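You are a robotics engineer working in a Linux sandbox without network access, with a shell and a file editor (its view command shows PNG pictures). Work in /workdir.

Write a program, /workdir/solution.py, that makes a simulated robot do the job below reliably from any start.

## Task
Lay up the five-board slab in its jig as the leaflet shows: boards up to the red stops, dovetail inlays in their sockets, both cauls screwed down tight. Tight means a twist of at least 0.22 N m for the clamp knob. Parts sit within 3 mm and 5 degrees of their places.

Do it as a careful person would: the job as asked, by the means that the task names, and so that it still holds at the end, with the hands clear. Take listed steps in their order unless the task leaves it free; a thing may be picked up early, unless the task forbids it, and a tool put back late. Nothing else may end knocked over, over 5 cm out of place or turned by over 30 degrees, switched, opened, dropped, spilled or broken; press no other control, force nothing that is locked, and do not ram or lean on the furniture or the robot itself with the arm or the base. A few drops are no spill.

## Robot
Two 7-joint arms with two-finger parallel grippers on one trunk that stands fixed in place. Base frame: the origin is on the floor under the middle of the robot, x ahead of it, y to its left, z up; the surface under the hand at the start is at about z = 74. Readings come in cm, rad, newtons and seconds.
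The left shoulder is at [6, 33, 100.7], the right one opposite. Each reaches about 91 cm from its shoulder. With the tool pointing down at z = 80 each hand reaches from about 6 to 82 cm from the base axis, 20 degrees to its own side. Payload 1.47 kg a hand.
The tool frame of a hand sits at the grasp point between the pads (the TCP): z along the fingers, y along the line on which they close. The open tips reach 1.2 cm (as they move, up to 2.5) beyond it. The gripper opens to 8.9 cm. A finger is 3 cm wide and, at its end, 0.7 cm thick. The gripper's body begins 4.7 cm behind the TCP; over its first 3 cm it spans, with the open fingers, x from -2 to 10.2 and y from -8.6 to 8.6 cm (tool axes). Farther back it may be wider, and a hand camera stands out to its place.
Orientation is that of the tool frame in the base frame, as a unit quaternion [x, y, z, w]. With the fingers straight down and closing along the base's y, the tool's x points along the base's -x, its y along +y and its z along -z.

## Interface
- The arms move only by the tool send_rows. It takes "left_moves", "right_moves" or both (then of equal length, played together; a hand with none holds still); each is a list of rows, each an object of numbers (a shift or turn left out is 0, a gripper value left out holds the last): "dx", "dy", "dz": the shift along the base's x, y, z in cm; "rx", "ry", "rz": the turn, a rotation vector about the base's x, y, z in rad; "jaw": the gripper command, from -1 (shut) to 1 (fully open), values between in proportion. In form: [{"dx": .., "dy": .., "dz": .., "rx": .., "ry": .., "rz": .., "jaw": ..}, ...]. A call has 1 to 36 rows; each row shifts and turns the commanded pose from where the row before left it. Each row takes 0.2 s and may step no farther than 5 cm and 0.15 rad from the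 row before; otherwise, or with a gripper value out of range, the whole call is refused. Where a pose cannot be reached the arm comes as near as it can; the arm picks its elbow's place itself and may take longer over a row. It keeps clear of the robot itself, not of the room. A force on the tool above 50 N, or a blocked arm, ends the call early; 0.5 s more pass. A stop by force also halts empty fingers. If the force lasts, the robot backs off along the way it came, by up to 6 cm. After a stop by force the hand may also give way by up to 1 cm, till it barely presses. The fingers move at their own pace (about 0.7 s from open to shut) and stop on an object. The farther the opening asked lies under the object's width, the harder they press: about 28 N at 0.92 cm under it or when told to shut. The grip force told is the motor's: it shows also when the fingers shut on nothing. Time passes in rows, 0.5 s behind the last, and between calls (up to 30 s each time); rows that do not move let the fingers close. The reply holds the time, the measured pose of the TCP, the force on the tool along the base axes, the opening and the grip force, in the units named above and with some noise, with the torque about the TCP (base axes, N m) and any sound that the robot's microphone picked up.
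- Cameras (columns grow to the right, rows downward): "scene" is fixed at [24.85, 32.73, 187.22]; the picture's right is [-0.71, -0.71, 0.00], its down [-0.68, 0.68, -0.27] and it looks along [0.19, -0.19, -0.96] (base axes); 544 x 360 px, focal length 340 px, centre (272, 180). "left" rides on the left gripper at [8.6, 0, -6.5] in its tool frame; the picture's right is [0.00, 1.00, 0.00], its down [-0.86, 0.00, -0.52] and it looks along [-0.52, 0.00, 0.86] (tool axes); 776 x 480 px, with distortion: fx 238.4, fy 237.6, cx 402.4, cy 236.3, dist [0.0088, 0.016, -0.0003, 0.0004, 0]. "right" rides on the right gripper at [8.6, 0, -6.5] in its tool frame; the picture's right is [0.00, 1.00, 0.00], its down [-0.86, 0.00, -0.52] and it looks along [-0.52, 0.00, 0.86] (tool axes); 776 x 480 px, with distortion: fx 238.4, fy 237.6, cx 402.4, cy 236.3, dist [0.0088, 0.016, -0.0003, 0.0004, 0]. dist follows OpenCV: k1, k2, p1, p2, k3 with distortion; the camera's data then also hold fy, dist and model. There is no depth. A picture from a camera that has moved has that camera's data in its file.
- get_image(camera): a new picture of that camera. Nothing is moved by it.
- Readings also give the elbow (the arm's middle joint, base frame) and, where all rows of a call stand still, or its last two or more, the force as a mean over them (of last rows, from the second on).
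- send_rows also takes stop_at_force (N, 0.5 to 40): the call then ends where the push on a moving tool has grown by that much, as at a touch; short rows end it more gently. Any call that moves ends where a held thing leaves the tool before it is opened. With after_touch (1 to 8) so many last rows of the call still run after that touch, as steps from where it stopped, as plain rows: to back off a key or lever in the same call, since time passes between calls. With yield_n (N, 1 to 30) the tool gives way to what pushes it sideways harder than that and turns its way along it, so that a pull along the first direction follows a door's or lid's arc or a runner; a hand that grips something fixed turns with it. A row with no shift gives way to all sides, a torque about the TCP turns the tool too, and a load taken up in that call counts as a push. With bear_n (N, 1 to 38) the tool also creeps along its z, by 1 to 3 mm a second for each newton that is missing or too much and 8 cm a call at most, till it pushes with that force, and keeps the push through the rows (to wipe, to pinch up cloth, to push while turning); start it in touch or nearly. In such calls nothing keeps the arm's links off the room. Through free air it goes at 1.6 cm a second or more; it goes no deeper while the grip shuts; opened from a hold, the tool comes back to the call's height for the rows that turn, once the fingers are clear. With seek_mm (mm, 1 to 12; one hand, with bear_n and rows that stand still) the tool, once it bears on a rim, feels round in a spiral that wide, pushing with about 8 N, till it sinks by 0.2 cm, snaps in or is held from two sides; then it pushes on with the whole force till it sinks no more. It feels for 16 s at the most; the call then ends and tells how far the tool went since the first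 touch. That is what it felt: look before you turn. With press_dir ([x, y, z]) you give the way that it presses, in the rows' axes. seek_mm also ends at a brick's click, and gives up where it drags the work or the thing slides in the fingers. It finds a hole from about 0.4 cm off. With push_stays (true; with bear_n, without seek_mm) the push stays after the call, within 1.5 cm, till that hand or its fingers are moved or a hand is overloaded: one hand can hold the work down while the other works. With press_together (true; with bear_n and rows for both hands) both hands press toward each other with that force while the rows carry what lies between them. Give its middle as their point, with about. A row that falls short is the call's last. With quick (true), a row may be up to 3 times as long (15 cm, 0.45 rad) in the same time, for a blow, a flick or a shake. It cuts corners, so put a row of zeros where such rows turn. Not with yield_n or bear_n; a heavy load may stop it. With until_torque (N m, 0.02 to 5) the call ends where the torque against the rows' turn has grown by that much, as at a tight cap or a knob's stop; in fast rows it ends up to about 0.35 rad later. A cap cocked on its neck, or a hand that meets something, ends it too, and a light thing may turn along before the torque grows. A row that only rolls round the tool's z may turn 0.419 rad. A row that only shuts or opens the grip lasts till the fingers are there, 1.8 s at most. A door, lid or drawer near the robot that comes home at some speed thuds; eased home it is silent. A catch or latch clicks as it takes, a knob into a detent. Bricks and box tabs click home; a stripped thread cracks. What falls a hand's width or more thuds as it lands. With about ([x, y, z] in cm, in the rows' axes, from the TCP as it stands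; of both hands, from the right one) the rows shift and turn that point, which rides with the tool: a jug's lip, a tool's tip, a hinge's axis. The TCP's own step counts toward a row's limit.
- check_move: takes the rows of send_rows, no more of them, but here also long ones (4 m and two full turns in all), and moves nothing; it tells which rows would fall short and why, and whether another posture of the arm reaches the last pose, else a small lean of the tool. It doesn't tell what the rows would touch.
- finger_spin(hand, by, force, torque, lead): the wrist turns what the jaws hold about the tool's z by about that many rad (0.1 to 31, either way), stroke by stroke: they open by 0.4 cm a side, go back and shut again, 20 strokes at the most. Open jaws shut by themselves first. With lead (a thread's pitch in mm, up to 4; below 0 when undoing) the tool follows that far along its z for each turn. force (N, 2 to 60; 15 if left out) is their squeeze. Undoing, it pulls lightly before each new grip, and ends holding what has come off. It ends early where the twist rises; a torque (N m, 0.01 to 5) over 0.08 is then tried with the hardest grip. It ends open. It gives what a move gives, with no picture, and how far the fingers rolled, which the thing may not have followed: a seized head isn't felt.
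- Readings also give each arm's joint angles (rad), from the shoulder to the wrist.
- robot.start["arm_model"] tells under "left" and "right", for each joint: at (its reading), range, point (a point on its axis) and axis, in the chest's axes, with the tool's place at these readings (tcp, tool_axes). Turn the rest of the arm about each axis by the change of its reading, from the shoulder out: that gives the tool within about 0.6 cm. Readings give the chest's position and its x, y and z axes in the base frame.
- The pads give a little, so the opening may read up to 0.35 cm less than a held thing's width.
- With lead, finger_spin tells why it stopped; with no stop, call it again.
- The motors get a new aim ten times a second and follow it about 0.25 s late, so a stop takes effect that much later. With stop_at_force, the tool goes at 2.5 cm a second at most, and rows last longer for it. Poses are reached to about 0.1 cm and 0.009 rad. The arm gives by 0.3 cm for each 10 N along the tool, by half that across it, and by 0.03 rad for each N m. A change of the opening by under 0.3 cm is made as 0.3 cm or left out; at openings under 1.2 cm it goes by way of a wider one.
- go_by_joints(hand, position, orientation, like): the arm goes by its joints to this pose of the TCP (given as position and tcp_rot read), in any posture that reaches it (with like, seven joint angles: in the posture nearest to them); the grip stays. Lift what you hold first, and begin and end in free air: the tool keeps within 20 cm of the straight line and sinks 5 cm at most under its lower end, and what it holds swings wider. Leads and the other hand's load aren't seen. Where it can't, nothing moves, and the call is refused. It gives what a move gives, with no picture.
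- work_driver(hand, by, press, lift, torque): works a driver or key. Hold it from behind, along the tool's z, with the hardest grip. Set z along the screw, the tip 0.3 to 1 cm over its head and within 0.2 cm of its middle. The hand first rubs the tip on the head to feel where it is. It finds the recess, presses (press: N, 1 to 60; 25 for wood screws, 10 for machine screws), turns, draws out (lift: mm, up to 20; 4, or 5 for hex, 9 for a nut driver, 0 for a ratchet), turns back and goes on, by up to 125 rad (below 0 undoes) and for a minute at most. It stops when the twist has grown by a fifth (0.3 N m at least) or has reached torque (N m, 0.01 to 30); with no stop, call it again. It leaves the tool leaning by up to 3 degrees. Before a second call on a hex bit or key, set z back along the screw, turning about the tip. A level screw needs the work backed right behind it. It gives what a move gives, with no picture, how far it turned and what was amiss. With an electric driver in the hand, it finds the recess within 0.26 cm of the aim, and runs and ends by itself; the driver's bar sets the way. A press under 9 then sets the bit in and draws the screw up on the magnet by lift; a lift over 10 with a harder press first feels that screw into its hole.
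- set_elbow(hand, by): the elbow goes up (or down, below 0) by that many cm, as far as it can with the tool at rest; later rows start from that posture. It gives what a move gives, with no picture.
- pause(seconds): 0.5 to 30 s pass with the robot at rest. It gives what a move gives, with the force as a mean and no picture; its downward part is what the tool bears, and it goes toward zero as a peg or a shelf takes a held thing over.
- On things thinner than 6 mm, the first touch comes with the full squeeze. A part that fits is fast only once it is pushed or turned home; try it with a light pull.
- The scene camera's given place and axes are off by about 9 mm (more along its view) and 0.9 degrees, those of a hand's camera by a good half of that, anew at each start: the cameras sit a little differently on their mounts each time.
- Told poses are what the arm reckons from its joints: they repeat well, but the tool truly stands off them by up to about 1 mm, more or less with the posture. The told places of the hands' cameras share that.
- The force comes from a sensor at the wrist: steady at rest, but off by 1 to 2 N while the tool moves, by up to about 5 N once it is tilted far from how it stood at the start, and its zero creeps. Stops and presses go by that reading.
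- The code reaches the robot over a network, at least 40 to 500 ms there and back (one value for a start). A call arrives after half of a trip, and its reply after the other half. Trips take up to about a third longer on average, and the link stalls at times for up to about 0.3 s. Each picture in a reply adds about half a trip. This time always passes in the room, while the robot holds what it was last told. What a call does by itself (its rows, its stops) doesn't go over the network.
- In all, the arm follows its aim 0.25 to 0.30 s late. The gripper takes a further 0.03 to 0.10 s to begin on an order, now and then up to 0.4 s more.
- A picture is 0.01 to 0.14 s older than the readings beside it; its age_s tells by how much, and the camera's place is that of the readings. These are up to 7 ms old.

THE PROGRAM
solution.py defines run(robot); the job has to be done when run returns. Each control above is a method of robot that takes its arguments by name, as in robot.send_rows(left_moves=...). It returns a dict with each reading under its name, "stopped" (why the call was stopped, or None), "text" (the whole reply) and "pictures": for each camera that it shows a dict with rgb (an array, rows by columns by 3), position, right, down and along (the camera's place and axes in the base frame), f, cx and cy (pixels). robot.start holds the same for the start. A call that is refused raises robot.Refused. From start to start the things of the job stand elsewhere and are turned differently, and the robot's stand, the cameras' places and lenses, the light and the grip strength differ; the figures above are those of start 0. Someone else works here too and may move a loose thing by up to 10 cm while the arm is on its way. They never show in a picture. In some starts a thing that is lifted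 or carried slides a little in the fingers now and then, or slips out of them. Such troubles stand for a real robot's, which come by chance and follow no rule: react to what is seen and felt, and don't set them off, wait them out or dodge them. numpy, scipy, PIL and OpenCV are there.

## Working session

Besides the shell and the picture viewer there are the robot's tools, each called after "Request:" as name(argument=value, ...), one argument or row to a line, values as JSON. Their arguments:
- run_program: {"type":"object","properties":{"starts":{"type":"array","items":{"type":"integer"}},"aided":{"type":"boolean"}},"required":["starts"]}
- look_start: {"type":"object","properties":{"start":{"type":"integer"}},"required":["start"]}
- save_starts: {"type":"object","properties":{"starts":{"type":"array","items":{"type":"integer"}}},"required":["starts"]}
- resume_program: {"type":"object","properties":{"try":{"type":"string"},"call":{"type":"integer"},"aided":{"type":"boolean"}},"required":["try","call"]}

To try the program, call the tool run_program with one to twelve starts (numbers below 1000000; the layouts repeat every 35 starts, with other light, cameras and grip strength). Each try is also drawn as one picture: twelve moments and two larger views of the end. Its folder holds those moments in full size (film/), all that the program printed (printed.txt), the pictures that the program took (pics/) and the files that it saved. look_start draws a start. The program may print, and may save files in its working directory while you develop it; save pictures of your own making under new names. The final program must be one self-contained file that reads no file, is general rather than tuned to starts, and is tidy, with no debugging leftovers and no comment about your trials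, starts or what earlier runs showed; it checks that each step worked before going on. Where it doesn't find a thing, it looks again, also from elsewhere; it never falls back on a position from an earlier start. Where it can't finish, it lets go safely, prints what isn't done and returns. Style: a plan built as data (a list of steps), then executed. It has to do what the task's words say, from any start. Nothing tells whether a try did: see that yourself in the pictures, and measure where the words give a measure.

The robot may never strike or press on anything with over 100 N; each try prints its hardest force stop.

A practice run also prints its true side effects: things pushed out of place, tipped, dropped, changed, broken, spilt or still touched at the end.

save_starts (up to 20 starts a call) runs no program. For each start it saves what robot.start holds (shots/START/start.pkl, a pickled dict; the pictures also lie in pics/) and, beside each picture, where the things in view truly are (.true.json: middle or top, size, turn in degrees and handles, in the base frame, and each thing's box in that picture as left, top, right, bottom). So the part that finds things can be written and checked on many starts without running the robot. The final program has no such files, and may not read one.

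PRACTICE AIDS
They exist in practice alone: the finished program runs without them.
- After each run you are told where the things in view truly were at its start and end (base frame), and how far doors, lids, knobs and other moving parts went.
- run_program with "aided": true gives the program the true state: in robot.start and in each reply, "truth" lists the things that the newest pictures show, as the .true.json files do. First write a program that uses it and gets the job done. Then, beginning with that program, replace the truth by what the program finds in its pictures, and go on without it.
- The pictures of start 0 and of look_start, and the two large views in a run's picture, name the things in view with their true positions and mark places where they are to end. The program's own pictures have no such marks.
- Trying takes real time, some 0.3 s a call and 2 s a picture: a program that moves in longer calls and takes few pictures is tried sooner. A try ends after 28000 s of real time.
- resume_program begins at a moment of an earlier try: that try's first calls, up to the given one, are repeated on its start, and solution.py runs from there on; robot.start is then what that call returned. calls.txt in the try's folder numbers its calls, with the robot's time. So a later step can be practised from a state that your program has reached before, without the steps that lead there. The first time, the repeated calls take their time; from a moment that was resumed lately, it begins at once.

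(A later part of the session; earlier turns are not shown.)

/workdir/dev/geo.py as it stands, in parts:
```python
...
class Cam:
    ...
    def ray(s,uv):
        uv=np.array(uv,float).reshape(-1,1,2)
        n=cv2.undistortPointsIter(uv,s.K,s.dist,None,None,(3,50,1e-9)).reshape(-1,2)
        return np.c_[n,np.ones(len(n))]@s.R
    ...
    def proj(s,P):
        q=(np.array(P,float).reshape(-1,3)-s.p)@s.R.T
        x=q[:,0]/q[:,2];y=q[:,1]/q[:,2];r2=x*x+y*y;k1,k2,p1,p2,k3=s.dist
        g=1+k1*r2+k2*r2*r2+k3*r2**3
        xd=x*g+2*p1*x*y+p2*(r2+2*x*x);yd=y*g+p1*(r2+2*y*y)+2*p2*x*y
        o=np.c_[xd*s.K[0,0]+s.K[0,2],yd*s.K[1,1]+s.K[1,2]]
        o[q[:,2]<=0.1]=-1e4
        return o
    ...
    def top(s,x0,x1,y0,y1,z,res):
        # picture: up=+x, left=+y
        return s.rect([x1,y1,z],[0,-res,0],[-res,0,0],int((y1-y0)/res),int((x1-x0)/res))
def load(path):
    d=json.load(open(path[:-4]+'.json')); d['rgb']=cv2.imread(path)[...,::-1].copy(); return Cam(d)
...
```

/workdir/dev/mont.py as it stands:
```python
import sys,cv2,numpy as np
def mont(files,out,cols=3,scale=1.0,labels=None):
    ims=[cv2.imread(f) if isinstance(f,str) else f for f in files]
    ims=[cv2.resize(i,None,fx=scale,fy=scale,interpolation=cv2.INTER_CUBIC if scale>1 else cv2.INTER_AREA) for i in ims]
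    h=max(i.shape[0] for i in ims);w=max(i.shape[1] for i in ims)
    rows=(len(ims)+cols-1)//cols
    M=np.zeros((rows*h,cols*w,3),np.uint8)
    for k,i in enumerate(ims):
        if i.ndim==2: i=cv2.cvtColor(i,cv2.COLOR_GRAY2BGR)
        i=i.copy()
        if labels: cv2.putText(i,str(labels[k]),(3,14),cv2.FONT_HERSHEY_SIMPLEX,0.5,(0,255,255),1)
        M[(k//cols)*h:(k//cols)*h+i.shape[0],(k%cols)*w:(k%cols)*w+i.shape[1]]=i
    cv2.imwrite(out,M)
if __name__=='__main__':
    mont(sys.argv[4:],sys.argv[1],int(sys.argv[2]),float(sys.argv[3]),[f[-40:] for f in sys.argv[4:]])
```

Request:
run_program(
  starts=[0],
)

```text
start 0: the program ran to its end; ended at 176 s after 143 calls; force stops 0; side effects: none; picture: runs/005_start0/film.png
truly, at the start (base frame, cm): grey slab board middle [45.8, 38.3, 75.0], turned -95.0 degrees; dovetail inlay middle [36.9, -47.8, 75.2], turned -168.0 degrees; dovetail inlay middle [31.8, -22.6, 75.2], turned -141.0 degrees; pink slab board middle [60.9, 38.3, 75.0], turned -93.0 degrees; dovetail inlay middle [72.0, -15.4, 75.2], turned -31.0 degrees; dovetail inlay middle [65.5, -34.0, 75.2], turned 158.0 degrees; cream slab board middle [30.0, 38.7, 75.0], turned -97.0 degrees; dovetail inlay middle [54.8, -24.9, 75.2], turned 22.0 degrees; red slab board middle [53.2, 41.5, 75.0], turned 91.0 degrees; dovetail inlay middle [57.3, -30.7, 75.2], turned 9.0 degrees; dovetail inlay middle [46.6, -24.0, 75.2], turned 69.0 degrees; brown slab board middle [38.0, 39.3, 75.0], turned -92.0 degrees; clamping caul middle [48.0, -7.8, 75.0], turned -96.0 degrees; clamping caul middle [45.5, -15.7, 75.0], turned -90.0 degrees; clamp knob middle [33.7, -28.9, 75.0], turned -156.0 degrees; clamp knob middle [49.5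, -39.2, 75.0], turned 98.0 degrees
truly, at the end (base frame, cm): grey slab board middle [45.8, 38.3, 75.0], turned -95.0 degrees; dovetail inlay middle [36.9, -47.8, 75.2], turned -168.0 degrees; dovetail inlay middle [31.8, -22.6, 75.2], turned -141.0 degrees; pink slab board middle [60.9, 38.3, 75.0], turned -93.0 degrees; dovetail inlay middle [72.0, -15.4, 75.2], turned -31.0 degrees; dovetail inlay middle [65.5, -34.0, 75.2], turned 158.0 degrees; cream slab board middle [30.0, 38.7, 75.0], turned -97.0 degrees; dovetail inlay middle [54.8, -24.9, 75.2], turned 22.0 degrees; red slab board middle [53.2, 41.5, 75.0], turned 91.0 degrees; dovetail inlay middle [57.3, -30.7, 75.2], turned 9.0 degrees; dovetail inlay middle [46.6, -24.0, 75.2], turned 69.0 degrees; brown slab board middle [38.0, 39.3, 75.0], turned -92.0 degrees; clamping caul middle [48.0, -7.8, 75.0], turned -96.0 degrees; clamping caul middle [46.6, -14.2, 75.0], turned -95.0 degrees; clamp knob middle [33.7, -28.9, 75.0], turned -156.0 degrees; clamp knob middle [49.5, -39.2, 75.0], turned 98.0 degrees
1] F [0.0, 0.1, 0.5] T [-0.03, 0.06, 0.01] w 2.88 0.2 stopped in row 3 (right hand): the force on the tool changed by as much as was asked; the commanded pose now lies on the row's line, as far along as the tool got t 150.1
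    right [41.99, -16.63, 78.51] [58.7 13.6  3.1] F [0.1, 0.2, 0.2] T [-0.03, 0.05, 0.01] w 2.88 0.0 None t 151.2
right goto [50.   9.5 79.5] [0. 0. 0.] err [ -7.92 -25.82  -0.94] [ 0.178 -0.195  1.005] None q [3.075, -0.424, -2.747, 2.086, -3.044, -0.517, 2.334]
right goto [50.   9.5 78. ] [0. 0. 0.] err [ -7.83 -25.54   0.6 ] [ 0.186 -0.192  0.996] None q [3.079, -0.431, -2.747, 2.075, -3.037, -0.522, 2.34]
touch -0.55 right [42.16, -16.04, 78.6] [56.9 14.2  4. ] F [0.1, -0.1, 0.5] T [0.01, 0.06, 0.02] w 2.0 0.1 stopped in row 3 (right hand): the force on the tool changed by as much as was asked; the commanded pose now lies on the row's line, as far along as the tool got t 155.5
    right [42.18, -16.04, 78.6] [56.9 14.2  4. ] F [0.1, 0.0, 0.3] T [-0.01, 0.04, 0.02] w 2.0 0.1 None t 156.6
right goto [50.   9.5 79.5] [0. 0. 0.] err [ -7.73 -25.27  -0.86] [ 0.188 -0.203  0.977] None q [3.081, -0.428, -2.747, 2.08, -3.03, -0.511, 2.354]
right goto [50.   9.5 78. ] [0. 0. 0.] err [ -7.74 -24.97   0.63] [ 0.194 -0.202  0.96 ] None q [3.081, -0.431, -2.742, 2.077, -3.028, -0.511, 2.374]
touch -1 right [42.26, -15.5, 78.53] [54.8 14.8  4.4] F [0.2, 0.3, -0.3] T [-0.01, 0.04, 0.01] w 0.0 22.4 stopped in row 4 (right hand): the force on the tool changed by as much as was asked; the commanded pose now lies on the row's line, as far along as the tool got t 161.0
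    right [42.34, -15.44, 78.56] [54.8 14.7  4.4] F [0.2, -0.1, 0.0] T [-0.01, 0.06, 0.02] w 0.0 22.6 None t 162.1
right goto [50.   9.5 79.5] [0. 0. 0.] err [ -7.56 -24.75  -0.92] [ 0.194 -0.211  0.946] None q [3.07, -0.433, -2.723, 2.077, -3.044, -0.499, 2.407]
right goto [ 45.    9.5 100. ] [0. 0. 0.] err [ -2.63 -24.38 -20.99] [ 0.2   -0.21   0.926] None q [3.077, -0.426, -2.723, 2.073, -3.032, -0.51, 2.424]
right goto [ 50 -12 100] [0. 0. 0.] err [ -7.4   -2.91 -20.07] [ 0.197 -0.212  0.892] None q [3.081, -0.403, -2.726, 2.068, -3.03, -0.524, 2.463]
left goto [ 50.     8.39 105.87] [-90. 110.   0.] err [-0.05  0.2  -0.07] [0.    0.001 0.001] None q [1.887, -2.019, -1.543, 2.356, -0.183, 0.497, -1.517]
   settle [ 0.   -0.01  0.  ]
right goto [ 50 -12 100] [-90.   0.   0.] err [ -7.26  -3.02 -19.57] [-0.016 -0.363  2.387] None q [3.079, -0.387, -2.728, 2.073, -3.023, -0.527, 2.519]
```

```bash
cd /workdir; d=$(ls -d runs/* | tail -1); echo $d; ls $d/pics/*.png | xargs -n1 basename | tr '\n' ' '; cut -c1-175 $d/printed.txt | grep -v "goto \[50" | awk 'NR<20 || NR>55'
```

```text
runs/005_start0
000_left.png 000_right.png 000_scene.png 005_left.png 008_left.png 012_left.png 016_left.png 019_left.png 023_left.png 026_left.png 030_left.png 033_left.png 037_left.png 040_left.png 044_left.png 047_left.png 051_left.png 057_right.png 061_right.png 064_right.png 068_right.png 071_right.png 075_right.png 079_right.png 082_right.png 086_right.png 090_right.png 093_right.png 096_right.png 106_right.png 113_right.png 120_right.png 126_right.png 133_right.png 140_right.png 146_right.png 153_right.png 160_left.png 162_left.png 164_left.png 166_left.png right goto [ 40 -35 105] [90.  0.  0.] err [ 0.07 -0.09  0.  ] [ 0.     0.    -0.006] None q [0.522, -0.534, -0.452, 2.243, -0.229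, 1.393, -1.4]
left goto [41.43  7.44 97.97] [-150.   10.    0.] err [-0.03 -0.02 -0.  ] [0.001 0.002 0.004] None q [1.299, -0.07, -0.731, 2.054, 0.117, 1.223, -2.089]
   settle [-0.01  0.03 -0.01]
left goto [45.    6.09 96.11] [-90.  10.   0.] err [ 0.04  0.01 -0.05] [ 0.     0.001 -0.004] None q [1.21, -0.049, -0.66, 2.133, 0.145, 0.965, -1.105]
   settle [0.01 0.01 0.01]
left goto [45.   16.6  95.12] [-90.  40.   0.] err [-0.03 -0.02  0.  ] [-0.    -0.     0.008] None q [1.236, -0.412, -1.066, 2.442, 0.456, 0.815, -1.682]
   settle [ 0.01 -0.01 -0.01]
left goto [40.98  9.5  95.99] [ 0. 31.  0.] err [-0.03  0.08  0.07] [-0.001  0.001  0.002] None q [-0.037, -0.545, 0.742, 2.641, 0.038, 0.49, 0.677]
   settle [-0.01 -0.05  0.01]
left goto [40.98  9.5  90.  ] [ 0. 31.  0.] err [-0.02 -0.01 -0.01] [0.002 0.003 0.001] None q [-0.204, -0.433, 0.934, 2.717, -0.061, 0.283, 0.81]
   settle [ 0.    0.03 -0.01]
left goto [51.85  9.5  95.21] [0. 0. 0.] err [ 0.03  0.07 -0.01] [-0.002 -0.002 -0.004] None q [-0.253, 0.223, 0.785, 1.885, -0.175, 1.101, 0.593]
   settle [ 0.   -0.03 -0.01]
left goto [33.19  9.5  92.63] [ 0. 55.  0.] err [-0.06  0.05  0.04] [-0.004 -0.    -0.   ] None q [0.422, -0.675, 0.6, 2.925, -1.11, 0.466, 1.962]
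   settle [0. 0. 0.]
left goto [45.   12.91 96.11] [90. 10.  0.] err [ 0.1  -0.    0.02] [ 0.001  0.003 -0.001] None q [0.166, -0.021, 0.379, 2.068, -0.152, 1.192, 2.176]
   settle [-0.01  0.    0.  ]
left goto [45.    2.4  95.12] [90. 40.  0.] err [0.   0.01 0.06] [-0.003 -0.002  0.005] None q [0.562, 0.576, 0.447, 1.391, -0.6, 1.838, 2.621]
   settle [-0.01  0.01 -0.01]
right goto [ 45 -20 100] [0. 0. 0.] err [ -4.15  -2.27 -13.79] [ 0.097 -0.121  1.327] None q [3.049, -0.237, -2.822, 2.073, -3.061, -0.782, 1.972]
right goto [ 45.    9.5 100. ] [0. 0. 0.] err [ -4.07 -30.91 -13.39] [ 0.105 -0.12   1.288] None q [3.065, -0.239, -2.817, 2.059, -3.058, -0.792, 2.032]
touch 1 right [41.31, -19.7, 83.23] [68.9 10.3  0.8] F [0.2, 0.4, -0.3] T [-0.03, 0.04, 0.01] w 8.88 0.0 None t 111.6
clock: 111.6
left_position: [40.0, 44.89, 104.98]
left_tcp_rot: [1.0, 0.001, 0.001, 0.0]
left_force: [0.0, -0.3, -0.2]
left_wrist_torque: [0.04, 0.0, 0.01]
left_gripper_width: 8.88
left_gripper_force: 0.0
left_joint angles: [1.237, -1.103, -0.922, 2.119, -0.819, 1.796, 0.468]
left_elbow: [1.87, 57.6
    right [41.31, -19.7, 83.22] [68.9 10.3  0.8] F [0.3, 0.4, -0.4] T [-0.02, 0.04, 0.01] w 8.88 0.0 None t 112.7
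touch 0.6 right [41.4, -19.02, 80.1] [66.8 11.7  1.5] F [0.3, 0.4, 0.1] T [-0.05, 0.06, 0.01] w 7.08 0.1 None t 124.1
    right [41.4, -19.02, 80.1] [66.8 11.7  1.5] F [0.3, 0.2, 0.1] T [-0.03, 0.06, 0.01] w 7.08 0.0 None t 125.2
touch 0.3 right [41.53, -18.41, 78.16] [64.2 12.3  2.1] F [0.2, -0.3, 1.2] T [0.0, 0.09, 0.02] w 5.8 0.3 stopped in row 23 (right hand): the force on the tool changed by as mu
    right [41.52, -18.41, 78.16] [64.3 12.3  2.1] F [0.2, -0.2, 1.0] T [0.0, 0.07, 0.03] w 5.8 0.4 None t 135.2
touch 0 right [41.62, -17.93, 78.34] [63.  13.2  2.6] F [-0.3, 0.1, 0.9] T [-0.01, 0.08, 0.02] w 4.4 0.3 stopped in row 3 (right hand): the force on the tool changed by as muc
    right [41.64, -17.94, 78.35] [62.9 13.1  2.5] F [-0.1, 0.3, 0.7] T [-0.01, 0.07, 0.01] w 4.4 0.4 None t 140.5
touch -0.2 right [41.85, -17.21, 78.44] [60.7 13.6  3.1] F [0.3, 0.2, 0.6] T [-0.06, 0.09, 0.01] w 3.6 0.6 stopped in row 3 (right hand): the force on the tool changed by as m
    right [41.85, -17.21, 78.44] [60.6 13.7  3. ] F [0.2, 0.4, 0.4] T [-0.06, 0.07, 0.01] w 3.6 0.4 None t 145.9
touch -0.35 right [41.98, -16.63, 78.51] [58.7 13.6  3.1] F [0.0, 0.1, 0.5] T [-0.03, 0.06, 0.01] w 2.88 0.2 stopped in row 3 (right hand): the force on the tool changed by as
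    right [41.99, -16.63, 78.51] [58.7 13.6  3.1] F [0.1, 0.2, 0.2] T [-0.03, 0.05, 0.01] w 2.88 0.0 None t 151.2
touch -0.55 right [42.16, -16.04, 78.6] [56.9 14.2  4. ] F [0.1, -0.1, 0.5] T [0.01, 0.06, 0.02] w 2.0 0.1 stopped in row 3 (right hand): the force on the tool changed by as m
    right [42.18, -16.04, 78.6] [56.9 14.2  4. ] F [0.1, 0.0, 0.3] T [-0.01, 0.04, 0.02] w 2.0 0.1 None t 156.6
touch -1 right [42.26, -15.5, 78.53] [54.8 14.8  4.4] F [0.2, 0.3, -0.3] T [-0.01, 0.04, 0.01] w 0.0 22.4 stopped in row 4 (right hand): the force on the tool changed by as mu
    right [42.34, -15.44, 78.56] [54.8 14.7  4.4] F [0.2, -0.1, 0.0] T [-0.01, 0.06, 0.02] w 0.0 22.6 None t 162.1
right goto [ 45.    9.5 100. ] [0. 0. 0.] err [ -2.63 -24.38 -20.99] [ 0.2   -0.21   0.926] None q [3.077, -0.426, -2.723, 2.073, -3.032, -0.51, 2.424]
right goto [ 50 -12 100] [0. 0. 0.] err [ -7.4   -2.91 -20.07] [ 0.197 -0.212  0.892] None q [3.081, -0.403, -2.726, 2.068, -3.03, -0.524, 2.463]
left goto [ 50.     8.39 105.87] [-90. 110.   0.] err [-0.05  0.2  -0.07] [0.    0.001 0.001] None q [1.887, -2.019, -1.543, 2.356, -0.183, 0.497, -1.517]
   settle [ 0.   -0.01  0.  ]
right goto [ 50 -12 100] [-90.   0.   0.] err [ -7.26  -3.02 -19.57] [-0.016 -0.363  2.387] None q [3.079, -0.387, -2.728, 2.073, -3.023, -0.527, 2.519]
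```

```bash
cd /workdir; d=runs/005_start0; grep goto $d/printed.txt | sed -n 11,30p | sed -E 's/ +/ /g' | cut -c1-170; cd dev;  python3 -c "
from geo import *
from mont import mont
d='../runs/005_start0/pics/'
ims=[cv2.imread(d+f) for f in ['044_left.png','051_left.png','082_right.png','086_right.png','093_right.png','096_right.png']]
mont(ims,'../view/m.png',2,1.0)
"
```

```text
left goto [25.98 39. 82. ] [ 0. 31. 0.] err [ 5.62 -11. 3.84] [ 0.007 -0.046 0.465] None q [0.85, -1.0, -0.48, 3.163, -1.204, 0.956, 1.747]
left goto [33.98 39. 82. ] [ 0. 31. 0.] err [ -2.23 -10.6 3.72] [ 0.006 -0.041 0.447] None q [1.025, -1.134, -0.707, 3.157, -1.353, 1.152, 1.763]
left goto [41.98 39. 82. ] [ 0. 31. 0.] err [ 0. 0.11 -0.02] [-0.004 -0.004 -0.001] None q [0.949, -1.215, -1.557, 2.854, -1.883, 0.829, 0.873]
left goto [48.98 39. 82. ] [ 0. 31. 0.] err [ 0.11 -0.08 0.05] [ 0.002 0.003 -0.006] None q [1.267, -1.213, -1.606, 2.62, -1.868, 0.873, 0.935]
left goto [56.98 39. 82. ] [ 0. 31. 0.] err [-0.06 0.14 -0.01] [0.001 0.003 0.002] None q [1.538, -1.248, -1.667, 2.36, -1.85, 0.904, 0.93]
left goto [ 45 39 100] [0. 0. 0.] err [ 0.14 0.01 -0.01] [ 0. -0.002 0.004] None q [1.431, -1.028, -1.091, 2.147, -0.866, 1.62, 0.593]
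left goto [ 40 45 105] [0. 0. 0.] err [ 0. -0.08 -0.02] [ 0. -0.002 0.002] None q [1.241, -1.105, -0.922, 2.117, -0.82, 1.799, 0.469]
right goto [42.05 11.21 96.11] [150. 10. 0.] err [ 0.11 -0.03 0.08] [-0.002 0.002 0.004] None q [0.979, 0.384, -0.195, 1.557, 0.253, 1.264, -1.909]
right goto [45. 12.91 96.11] [90. 10. 0.] err [ 0.01 -0.05 -0.05] [ 0.001 0.006 -0.001] None q [1.08, 0.37, -0.305, 1.63, 0.272, 1.049, -0.892]
right goto [45. 2.4 95.12] [90. 40. 0.] err [-0.03 0.07 0.08] [ 0.002 -0.006 -0.004] None q [0.864, 0.014, -0.29, 2.231, 0.965, 0.716, -1.693]
right goto [40.98 9.5 95.99] [ 0. 31. 0.] err [-0.03 -0.05 -0.06] [ 0.002 -0.006 -0.001] None q [0.789, 0.105, 0.241, 2.059, -0.702, 0.805, 1.478]
right goto [51.85 9.5 95.21] [0. 0. 0.] err [ 0.04 0.02 -0.06] [-0.006 -0. -0.004] None q [0.63, 0.567, 0.169, 1.311, -0.099, 1.274, 0.806]
right goto [33.19 9.5 92.63] [ 0. 55. 0.] err [-0.09 0.05 0.01] [ 0.007 -0. 0.004] None q [1.11, 0.093, 0.211, 2.274, -1.279, 0.993, 2.201]
right goto [45. 9.63 96.39] [-90. 20. 0.] err [-0.04 0.09 0.06] [0.001 0.007 0. ] None q [0.878, 0.653, 0.068, 1.115, -0.241, 1.662, 2.522]
right goto [ 42.58 -24. 81.4 ] [ 0. 31. 0.] err [-0.16 -0.04 -0.03] [0.007 0.003 0.004] None q [0.337, -0.068, -0.258, 2.691, -2.002, 0.051, 2.059]
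right goto [ 29.68 -28.9 81. ] [ 0. 31. 0.] err [ 0.06 0.03 -0.01] [-0.001 -0.002 -0.002] None q [-0.133, -0.585, -0.119, 3.164, -2.061, -0.066, 1.833]
right goto [ 45.5 -19.72 83. ] [90. 31. 0.] err [ 0. 0.04 -0.01] [ 0. -0. 0.] None q [2.55, -0.607, -2.443, 1.925, -2.894, -0.737, 1.396]
right goto [ 33.7 -25.22 84.16] [ 90. -20. 0.] err [ 6.39 2.92 -0.6 ] [0.493 0. 0. ] None q [3.023, -0.293, -2.793, 2.098, -3.079, -0.737, 1.74]
right goto [ 50. -26.32 84.16] [ 90. -20. 0.] err [-9.76 3.86 -0.55] [ 0.493 -0. 0. ] None q [3.021, -0.297, -2.794, 2.091, -3.079, -0.742, 1.737]
right goto [ 45 -20 100] [0. 0. 0.] err [ -4.15 -2.27 -13.79] [ 0.097 -0.121 1.327] None q [3.049, -0.237, -2.822, 2.073, -3.061, -0.782, 1.972]
```

View /workdir/view/m.png

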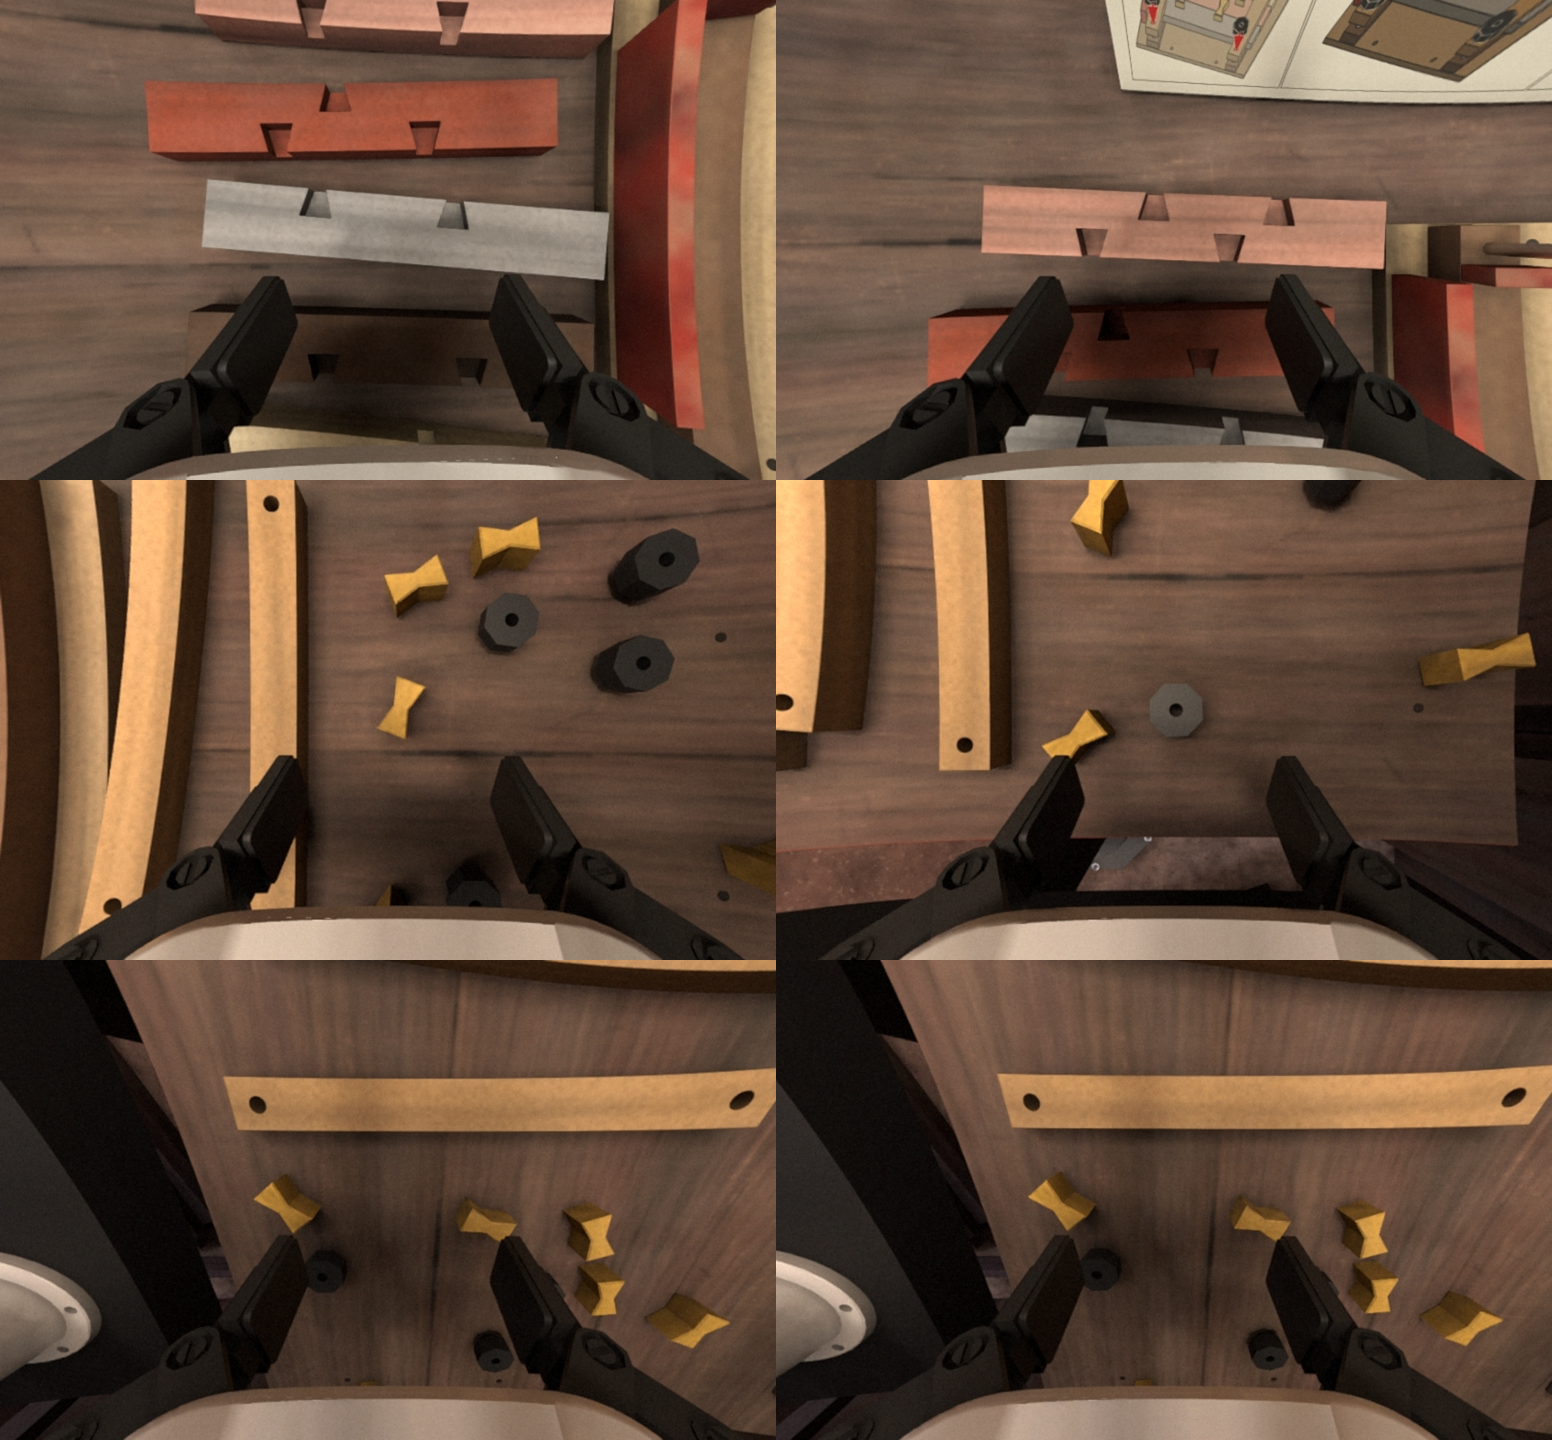

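```bash
cd /workdir/dev; cat > ba.py <<'E'
# offline: feature bundle adjustment of the hand-eye error
from geo import *
import glob,sys
from scipy.spatial.transform import Rotation as Rot
from scipy.optimize import least_squares
def corr(c,e):
    import copy; d=copy.copy(c); d.R=Rot.from_rotvec(e[3:6]).as_matrix()@c.R; d.p=c.p+e[:3]@c.R; return d
def calib(cams,box,verbose=True):
    sift=cv2.SIFT_create(contrastThreshold=0.015); F=[]
    x0,x1,y0,y1=box;res=0.1
    for c in cams:
        t=c.top(x0,x1,y0,y1,75.5,res); k,d=sift.detectAndCompute(cv2.cvtColor(t,cv2.COLOR_RGB2GRAY),None)
        P=np.array([[x1-q.pt[1]*res,y1-q.pt[0]*res,75.5] for q in k]); uv=c.proj(P)
        ok=np.array([q.size<14 for q in k])&(uv[:,0]>8)&(uv[:,0]<768)&(uv[:,1]>8)&((uv[:,1]<265)|((abs(uv[:,0]-395)<85)&(uv[:,1]<410)))
        F.append((P[ok],uv[ok],d[ok]))
    M=[]
    for i in range(len(cams)):
        for j in range(i):
            m=cv2.BFMatcher().knnMatch(F[i][2],F[j][2],k=2)
            m=[(a.queryIdx,a.trainIdx) for a,b in m if a.distance<0.7*b.distance and np.linalg.norm(F[i][0][a.queryIdx]-F[j][0][a.trainIdx])<3]
            if m: m=np.array(m); M.append((i,j,cams[i].ray(F[i][1][m[:,0]])@cams[i].R.T,cams[j].ray(F[j][1][m[:,1]])@cams[j].R.T))
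    def res_(e):
        C=[corr(c,e) for c in cams];o=[]
        for i,j,a,b in M:
            n=np.cross(a@C[i].R,b@C[j].R); nn=np.linalg.norm(n,axis=1)
            o.append((n@(C[i].p-C[j].p))/nn)
        return np.concatenate(o)
    s=least_squares(res_,np.zeros(6),loss='cauchy',f_scale=0.04,x_scale=[1,1,1,.03,.03,.03])
    if verbose: print(len(s.fun),np.round(s.x,4),np.median(abs(res_(np.zeros(6)))),np.median(abs(s.fun)))
    return s.x
if __name__=='__main__':
    d='../runs/005_start0/pics/'
    L=[load(f) for f in sorted(glob.glob(d+'*left.png'))[:15]]+[load('../runs/004_start0/pics/%03d_left.png'%i) for i in (23,25,28)]
    R=[load(f) for f in sorted(glob.glob(d+'*right.png'))[:13]]+[load('../runs/004_start0/pics/030_right.png')]
    eL=calib(L,(25,80,-40,60));eR=calib(R,(25,80,-50,50))
    pickle.dump(([corr(c,eL) for c in L],[corr(c,eR) for c in R],L,R,eL,eR),open('cal0.pkl','wb'))
E
python3 ba.py; python3 -c "
from geo import *
from mont import mont
L,R,*_=pickle.load(open('cal0.pkl','rb'))
def grid(t,x0,x1,y0,y1,res):
    t=t.copy()
    for x in range(x0,x1+1):
        v=int(round((x1-x)/res)); cv2.line(t,(0,v),(12 if x%5 else 25,v),(0,255,255),1)
        if x%5==0: cv2.putText(t,str(x),(25,v+4),0,0.45,(0,255,255))
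    for y in range(y0,y1+1):
        u=int(round((y1-y)/res)); cv2.line(t,(u,0),(u,12 if y%5 else 25),(0,255,255),1)
        if y%5==0: cv2.putText(t,str(y),(u-8,38),0,0.45,(0,255,255))
    return t
C=L[1:10]+R[1:8]
ims=[]
for z in (75.2,77.2):
    ims.append(grid(np.median([c.top(27,64,-8,28,z,0.04) for c in C],axis=0).astype(np.uint8),27,64,-8,28,0.04)[...,::-1])
mont(ims,'../view/m.png',2)
"
```

```text
5139 [ 0.3881  0.6168  0.4818  0.0012 -0.0082 -0.0075] 0.5606991612431297 0.05027723142117268
1764 [ 0.1392  0.4751 -0.0877  0.0056 -0.0017  0.001 ] 0.5237135256930482 0.04765839199253788
```

View /workdir/view/m.png

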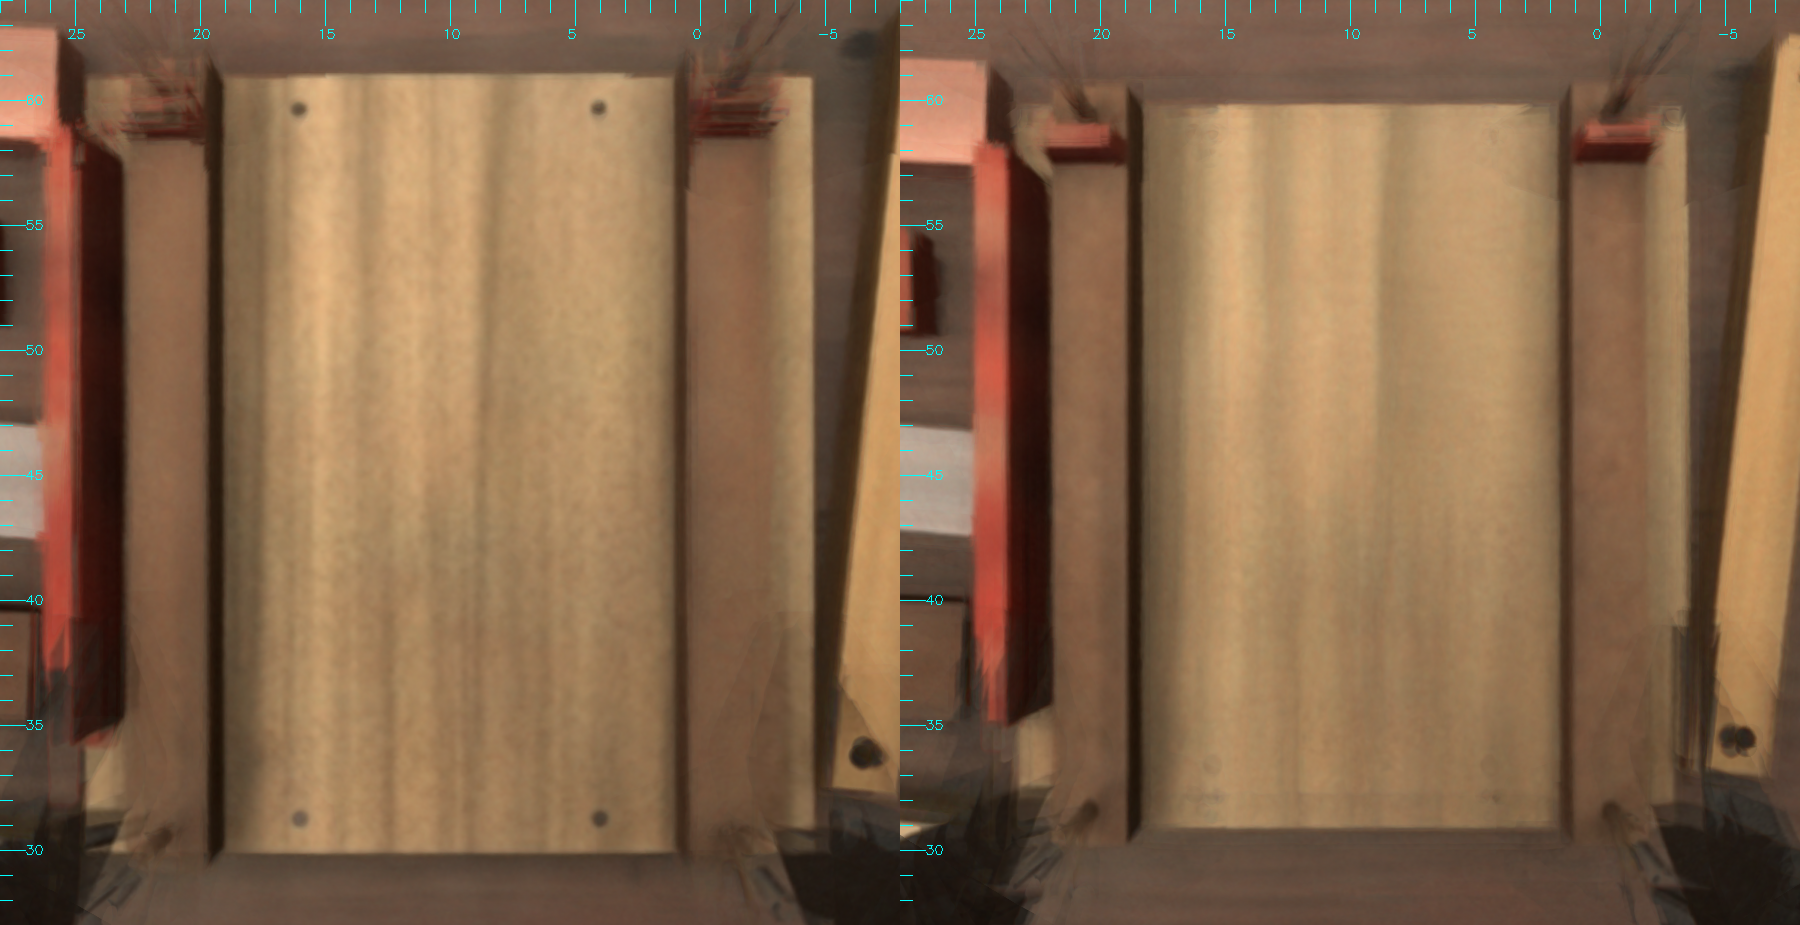

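```bash
cd /workdir/dev; cat > meas.py <<'E'
from geo import *
from ba import corr
from mont import mont
from scipy.spatial.transform import Rotation as Rot
from scipy.optimize import least_squares
L,R,*_=pickle.load(open('cal0.pkl','rb'))
def rect(x0,x1,y0,y1): return [(x0,y0),(x1,y0),(x1,y1),(x0,y1)]
def ring(poly,z): return [((*poly[i],z),(*poly[(i+1)%len(poly)],z)) for i in range(len(poly))]
def wire(poly,z0,z1): return ring(poly,z0)+ring(poly,z1)+[((*p,z0),(*p,z1)) for p in poly]
def ngon(r,n,c=(0,0),ph=0): return [(c[0]+r*np.cos(a),c[1]+r*np.sin(a)) for a in ph+np.arange(n)*2*np.pi/n]
def planes(poly,z0,z1):
    p=np.array(poly,float);e=np.roll(p,-1,0)-p;n=np.c_[e[:,1],-e[:,0]];n/=np.linalg.norm(n,axis=1)[:,None]
    n*=np.sign(((p-p.mean(0))*n).sum(1))[:,None]
    return np.r_[np.c_[n,np.zeros(len(n))],[[0,0,1],[0,0,-1]]],np.r_[(n*p).sum(1),z1,-z0]
def hidden(P,eye,prisms):
    h=np.zeros(len(P),bool)
    for pr in prisms:
        N,d=planes(*pr);a=P@N.T-(d-0.02);b=(eye-P)@N.T
        t=-a/np.where(abs(b)<1e-9,1e-9,b)
        h|=np.maximum(np.where(b<0,t,0).max(1),0)<np.minimum(np.where(b>=0,t,1).min(1),1)
    return h
def pose(x,y,z,yaw):
    T=np.eye(4);T[:3,:3]=Rot.from_euler('z',yaw,degrees=True).as_matrix();T[:3,3]=x,y,z;return T
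def app(T,P): return P@T[:3,:3].T+T[:3,3]
GM=np.zeros((480,776),np.uint8)
cv2.fillPoly(GM,[np.array([(0,480),(130,370),(250,268),(305,268),(320,330),(270,415),(520,415),(480,330),(485,268),(540,268),(650,370),(776,470),(776,480)])],1)
def search(c,P,T,r):
    uv=c.proj(P);t=c.proj(P+0.01*T)-uv;t/=np.linalg.norm(t,axis=1)[:,None]+1e-12;n=np.c_[-t[:,1],t[:,0]]
    s=np.arange(-r-1.5,r+1.51,0.5);im=c.rgb.astype(np.float32)
    pr=0
    for k in(-1,0,1):
        m=(uv[:,None]+k*t[:,None]+s[None,:,None]*n[:,None]).astype(np.float32); pr=pr+cv2.remap(im,m[...,0],m[...,1],cv2.INTER_CUBIC)/3
    g=np.linalg.norm(pr[:,4:]+pr[:,3:-1]-pr[:,1:-3]-pr[:,:-4],axis=2)/3;s=s[2:-2]
    pk=(g[:,1:-1]>=g[:,2:])&(g[:,1:-1]>=g[:,:-2]); sc=np.where(pk,g[:,1:-1]*np.exp(-0.5*(s[1:-1]/(0.7*r))**2),0)
    k=sc.argmax(1)+1;i=np.arange(len(k));a,b,d=g[i,k-1],g[i,k],g[i,k+1]
    off=s[k]+0.25*(a-d)/np.minimum(a-2*b+d,-1e-6)
    return uv+off[:,None]*n,n,(sc.max(1)>5)
def samples(E,cnt):
    E=np.array(E,float);idx=np.repeat(np.arange(len(E)),cnt);f=np.concatenate([(np.arange(k)+0.5)/k for k in cnt])
    d=E[idx,1]-E[idx,0];return E[idx,0]+f[:,None]*d,d/np.linalg.norm(d,axis=1)[:,None]
def visible(c,T,P,pr):
    uv=c.proj(app(T,P));ok=(uv[:,0]>6)&(uv[:,0]<770)&(uv[:,1]>6)&(uv[:,1]<474)
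    ok[ok]=GM[uv[ok,1].astype(int),uv[ok,0].astype(int)]==0
    return ok&~hidden(P,app(np.linalg.inv(T),c.p),pr)
def fit(model,par,obs,step=0.5,ranges=(5,3,2,1.5,1.5),fixed=()):
    # obs: list of (cam,pose4); each gets its own small pose correction
    keys=[k for k in par if k not in fixed];x=np.r_[[par[k] for k in keys],np.zeros(6*len(obs))];nk=len(keys);x0=x.copy()
    mk=lambda x:model(**{**par,**dict(zip(keys,x))})
    E=np.array(mk(x)[0]);cnt=np.maximum(1,np.round(np.linalg.norm(E[:,1]-E[:,0],axis=1)/step)).astype(int)
    def Ti(x,i):
        e=x[nk+6*i:nk+6*i+6];D=np.eye(4);D[:3,:3]=Rot.from_rotvec(e[3:]).as_matrix();D[:3,3]=e[:3];return pose(*obs[i][1])@D
    sig=np.r_[np.ones(nk),np.tile([.3,.3,.05,.002,.002,.05],len(obs))]
    for r in ranges:
        E,pr=mk(x);P,Tn=samples(E,cnt);M=[]
        for i,(c,_) in enumerate(obs):
            T=Ti(x,i);v=np.flatnonzero(visible(c,T,P,pr))
            if len(v)<3: continue
            m,n,ok=search(c,app(T,P[v]),Tn[v]@T[:3,:3].T,r);M.append((i,v[ok],m[ok],n[ok]))
        def res(x):
            P,_=samples(mk(x)[0],cnt)
            e=np.concatenate([((obs[i][0].proj(app(Ti(x,i),P[v]))-m)*n).sum(1) for i,v,m,n in M])
            s=r/4;return np.r_[np.sign(e)*s*np.sqrt(np.log1p((e/s)**2)),(x-x0)/sig]
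        s=least_squares(res,x,x_scale=sig,max_nfev=15);x=s.x
    print({k:round(float(v),3) for k,v in zip(keys,x)},'med',np.round(np.median(abs(s.fun[:-len(x)])),3),'n',len(s.fun),'mean pose corr',np.round(x[nk:].reshape(-1,6).mean(0),3),'sd',np.round(x[nk:].reshape(-1,6).std(0),3))
    return mk(x),[Ti(x,i) for i in range(len(obs))]
def draw(c,T,m,scale=2,crop=20):
    E=np.array(m[0]);P,_=samples(E,np.maximum(1,np.round(np.linalg.norm(E[:,1]-E[:,0],axis=1)/0.25)).astype(int))
    uv=c.proj(app(T,P[visible(c,T,P,m[1])]))
    x0,y0=np.maximum(uv.min(0)-crop,0).astype(int);x1,y1=(uv.max(0)+crop).astype(int)
    im=cv2.resize(c.rgb[y0:y1,x0:x1,::-1],None,fx=scale,fy=scale,interpolation=cv2.INTER_CUBIC)
    for u,v in (uv-[x0,y0]+0.5)*scale-0.5: cv2.circle(im,(int(round(u)),int(round(v))),0 if scale<4 else 1,(255,255,0),-1)
    return im
def jig(px,py,pz,ry,rw,rx,rz,sx,st,sw,sz,fy,ft,fx0,fx1,fz):
    pr=[(rect(-px,px,-py,py),0,pz),(rect(fx0,fx1,fy,fy+ft),pz,fz)]
    for s in(-1,1): pr+=[(rect(-rx,rx,s*ry-rw,s*ry+rw),pz,rz),(rect(sx,sx+st,s*ry-sw,s*ry+sw),rz,sz)]
    return sum((wire(*p) for p in pr),[]),pr
if __name__=='__main__':
    C=L[1:10]+R[1:8]+[L[12],L[14],L[16],R[13]]
    m,T=fit(jig,dict(px=15.6,py=14.6,pz=1.2,ry=10.5,rw=1.5,rx=15.6,rz=2.7,sx=12.3,st=.6,sw=1.5,sz=4.2,fy=13,ft=1,fx0=-9.5,fx1=12.3,fz=4.2),[(c,(45.45,10,74,0)) for c in C],step=0.8,fixed=['pz'])
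    mont([draw(C[i],T[i],m,3) for i in (2,14)],'../view/m.png',2)
E
time python3 meas.py
```

```text
{'px': 15.541, 'py': 14.567, 'ry': 10.493, 'rw': 1.495, 'rx': 15.345, 'rz': 2.951, 'sx': 12.074, 'st': 0.992, 'sw': 1.475, 'sz': 4.32, 'fy': 13.008, 'ft': 1.268, 'fx0': -10.14, 'fx1': 12.145, 'fz': 4.328} med 0.132 n 6930 mean pose corr [ 0.02   0.038  0.002 -0.     0.     0.002] sd [0.067 0.03  0.059 0.001 0.    0.002]
real	0m22.764s
user	0m34.096s
sys	0m0.224s
```

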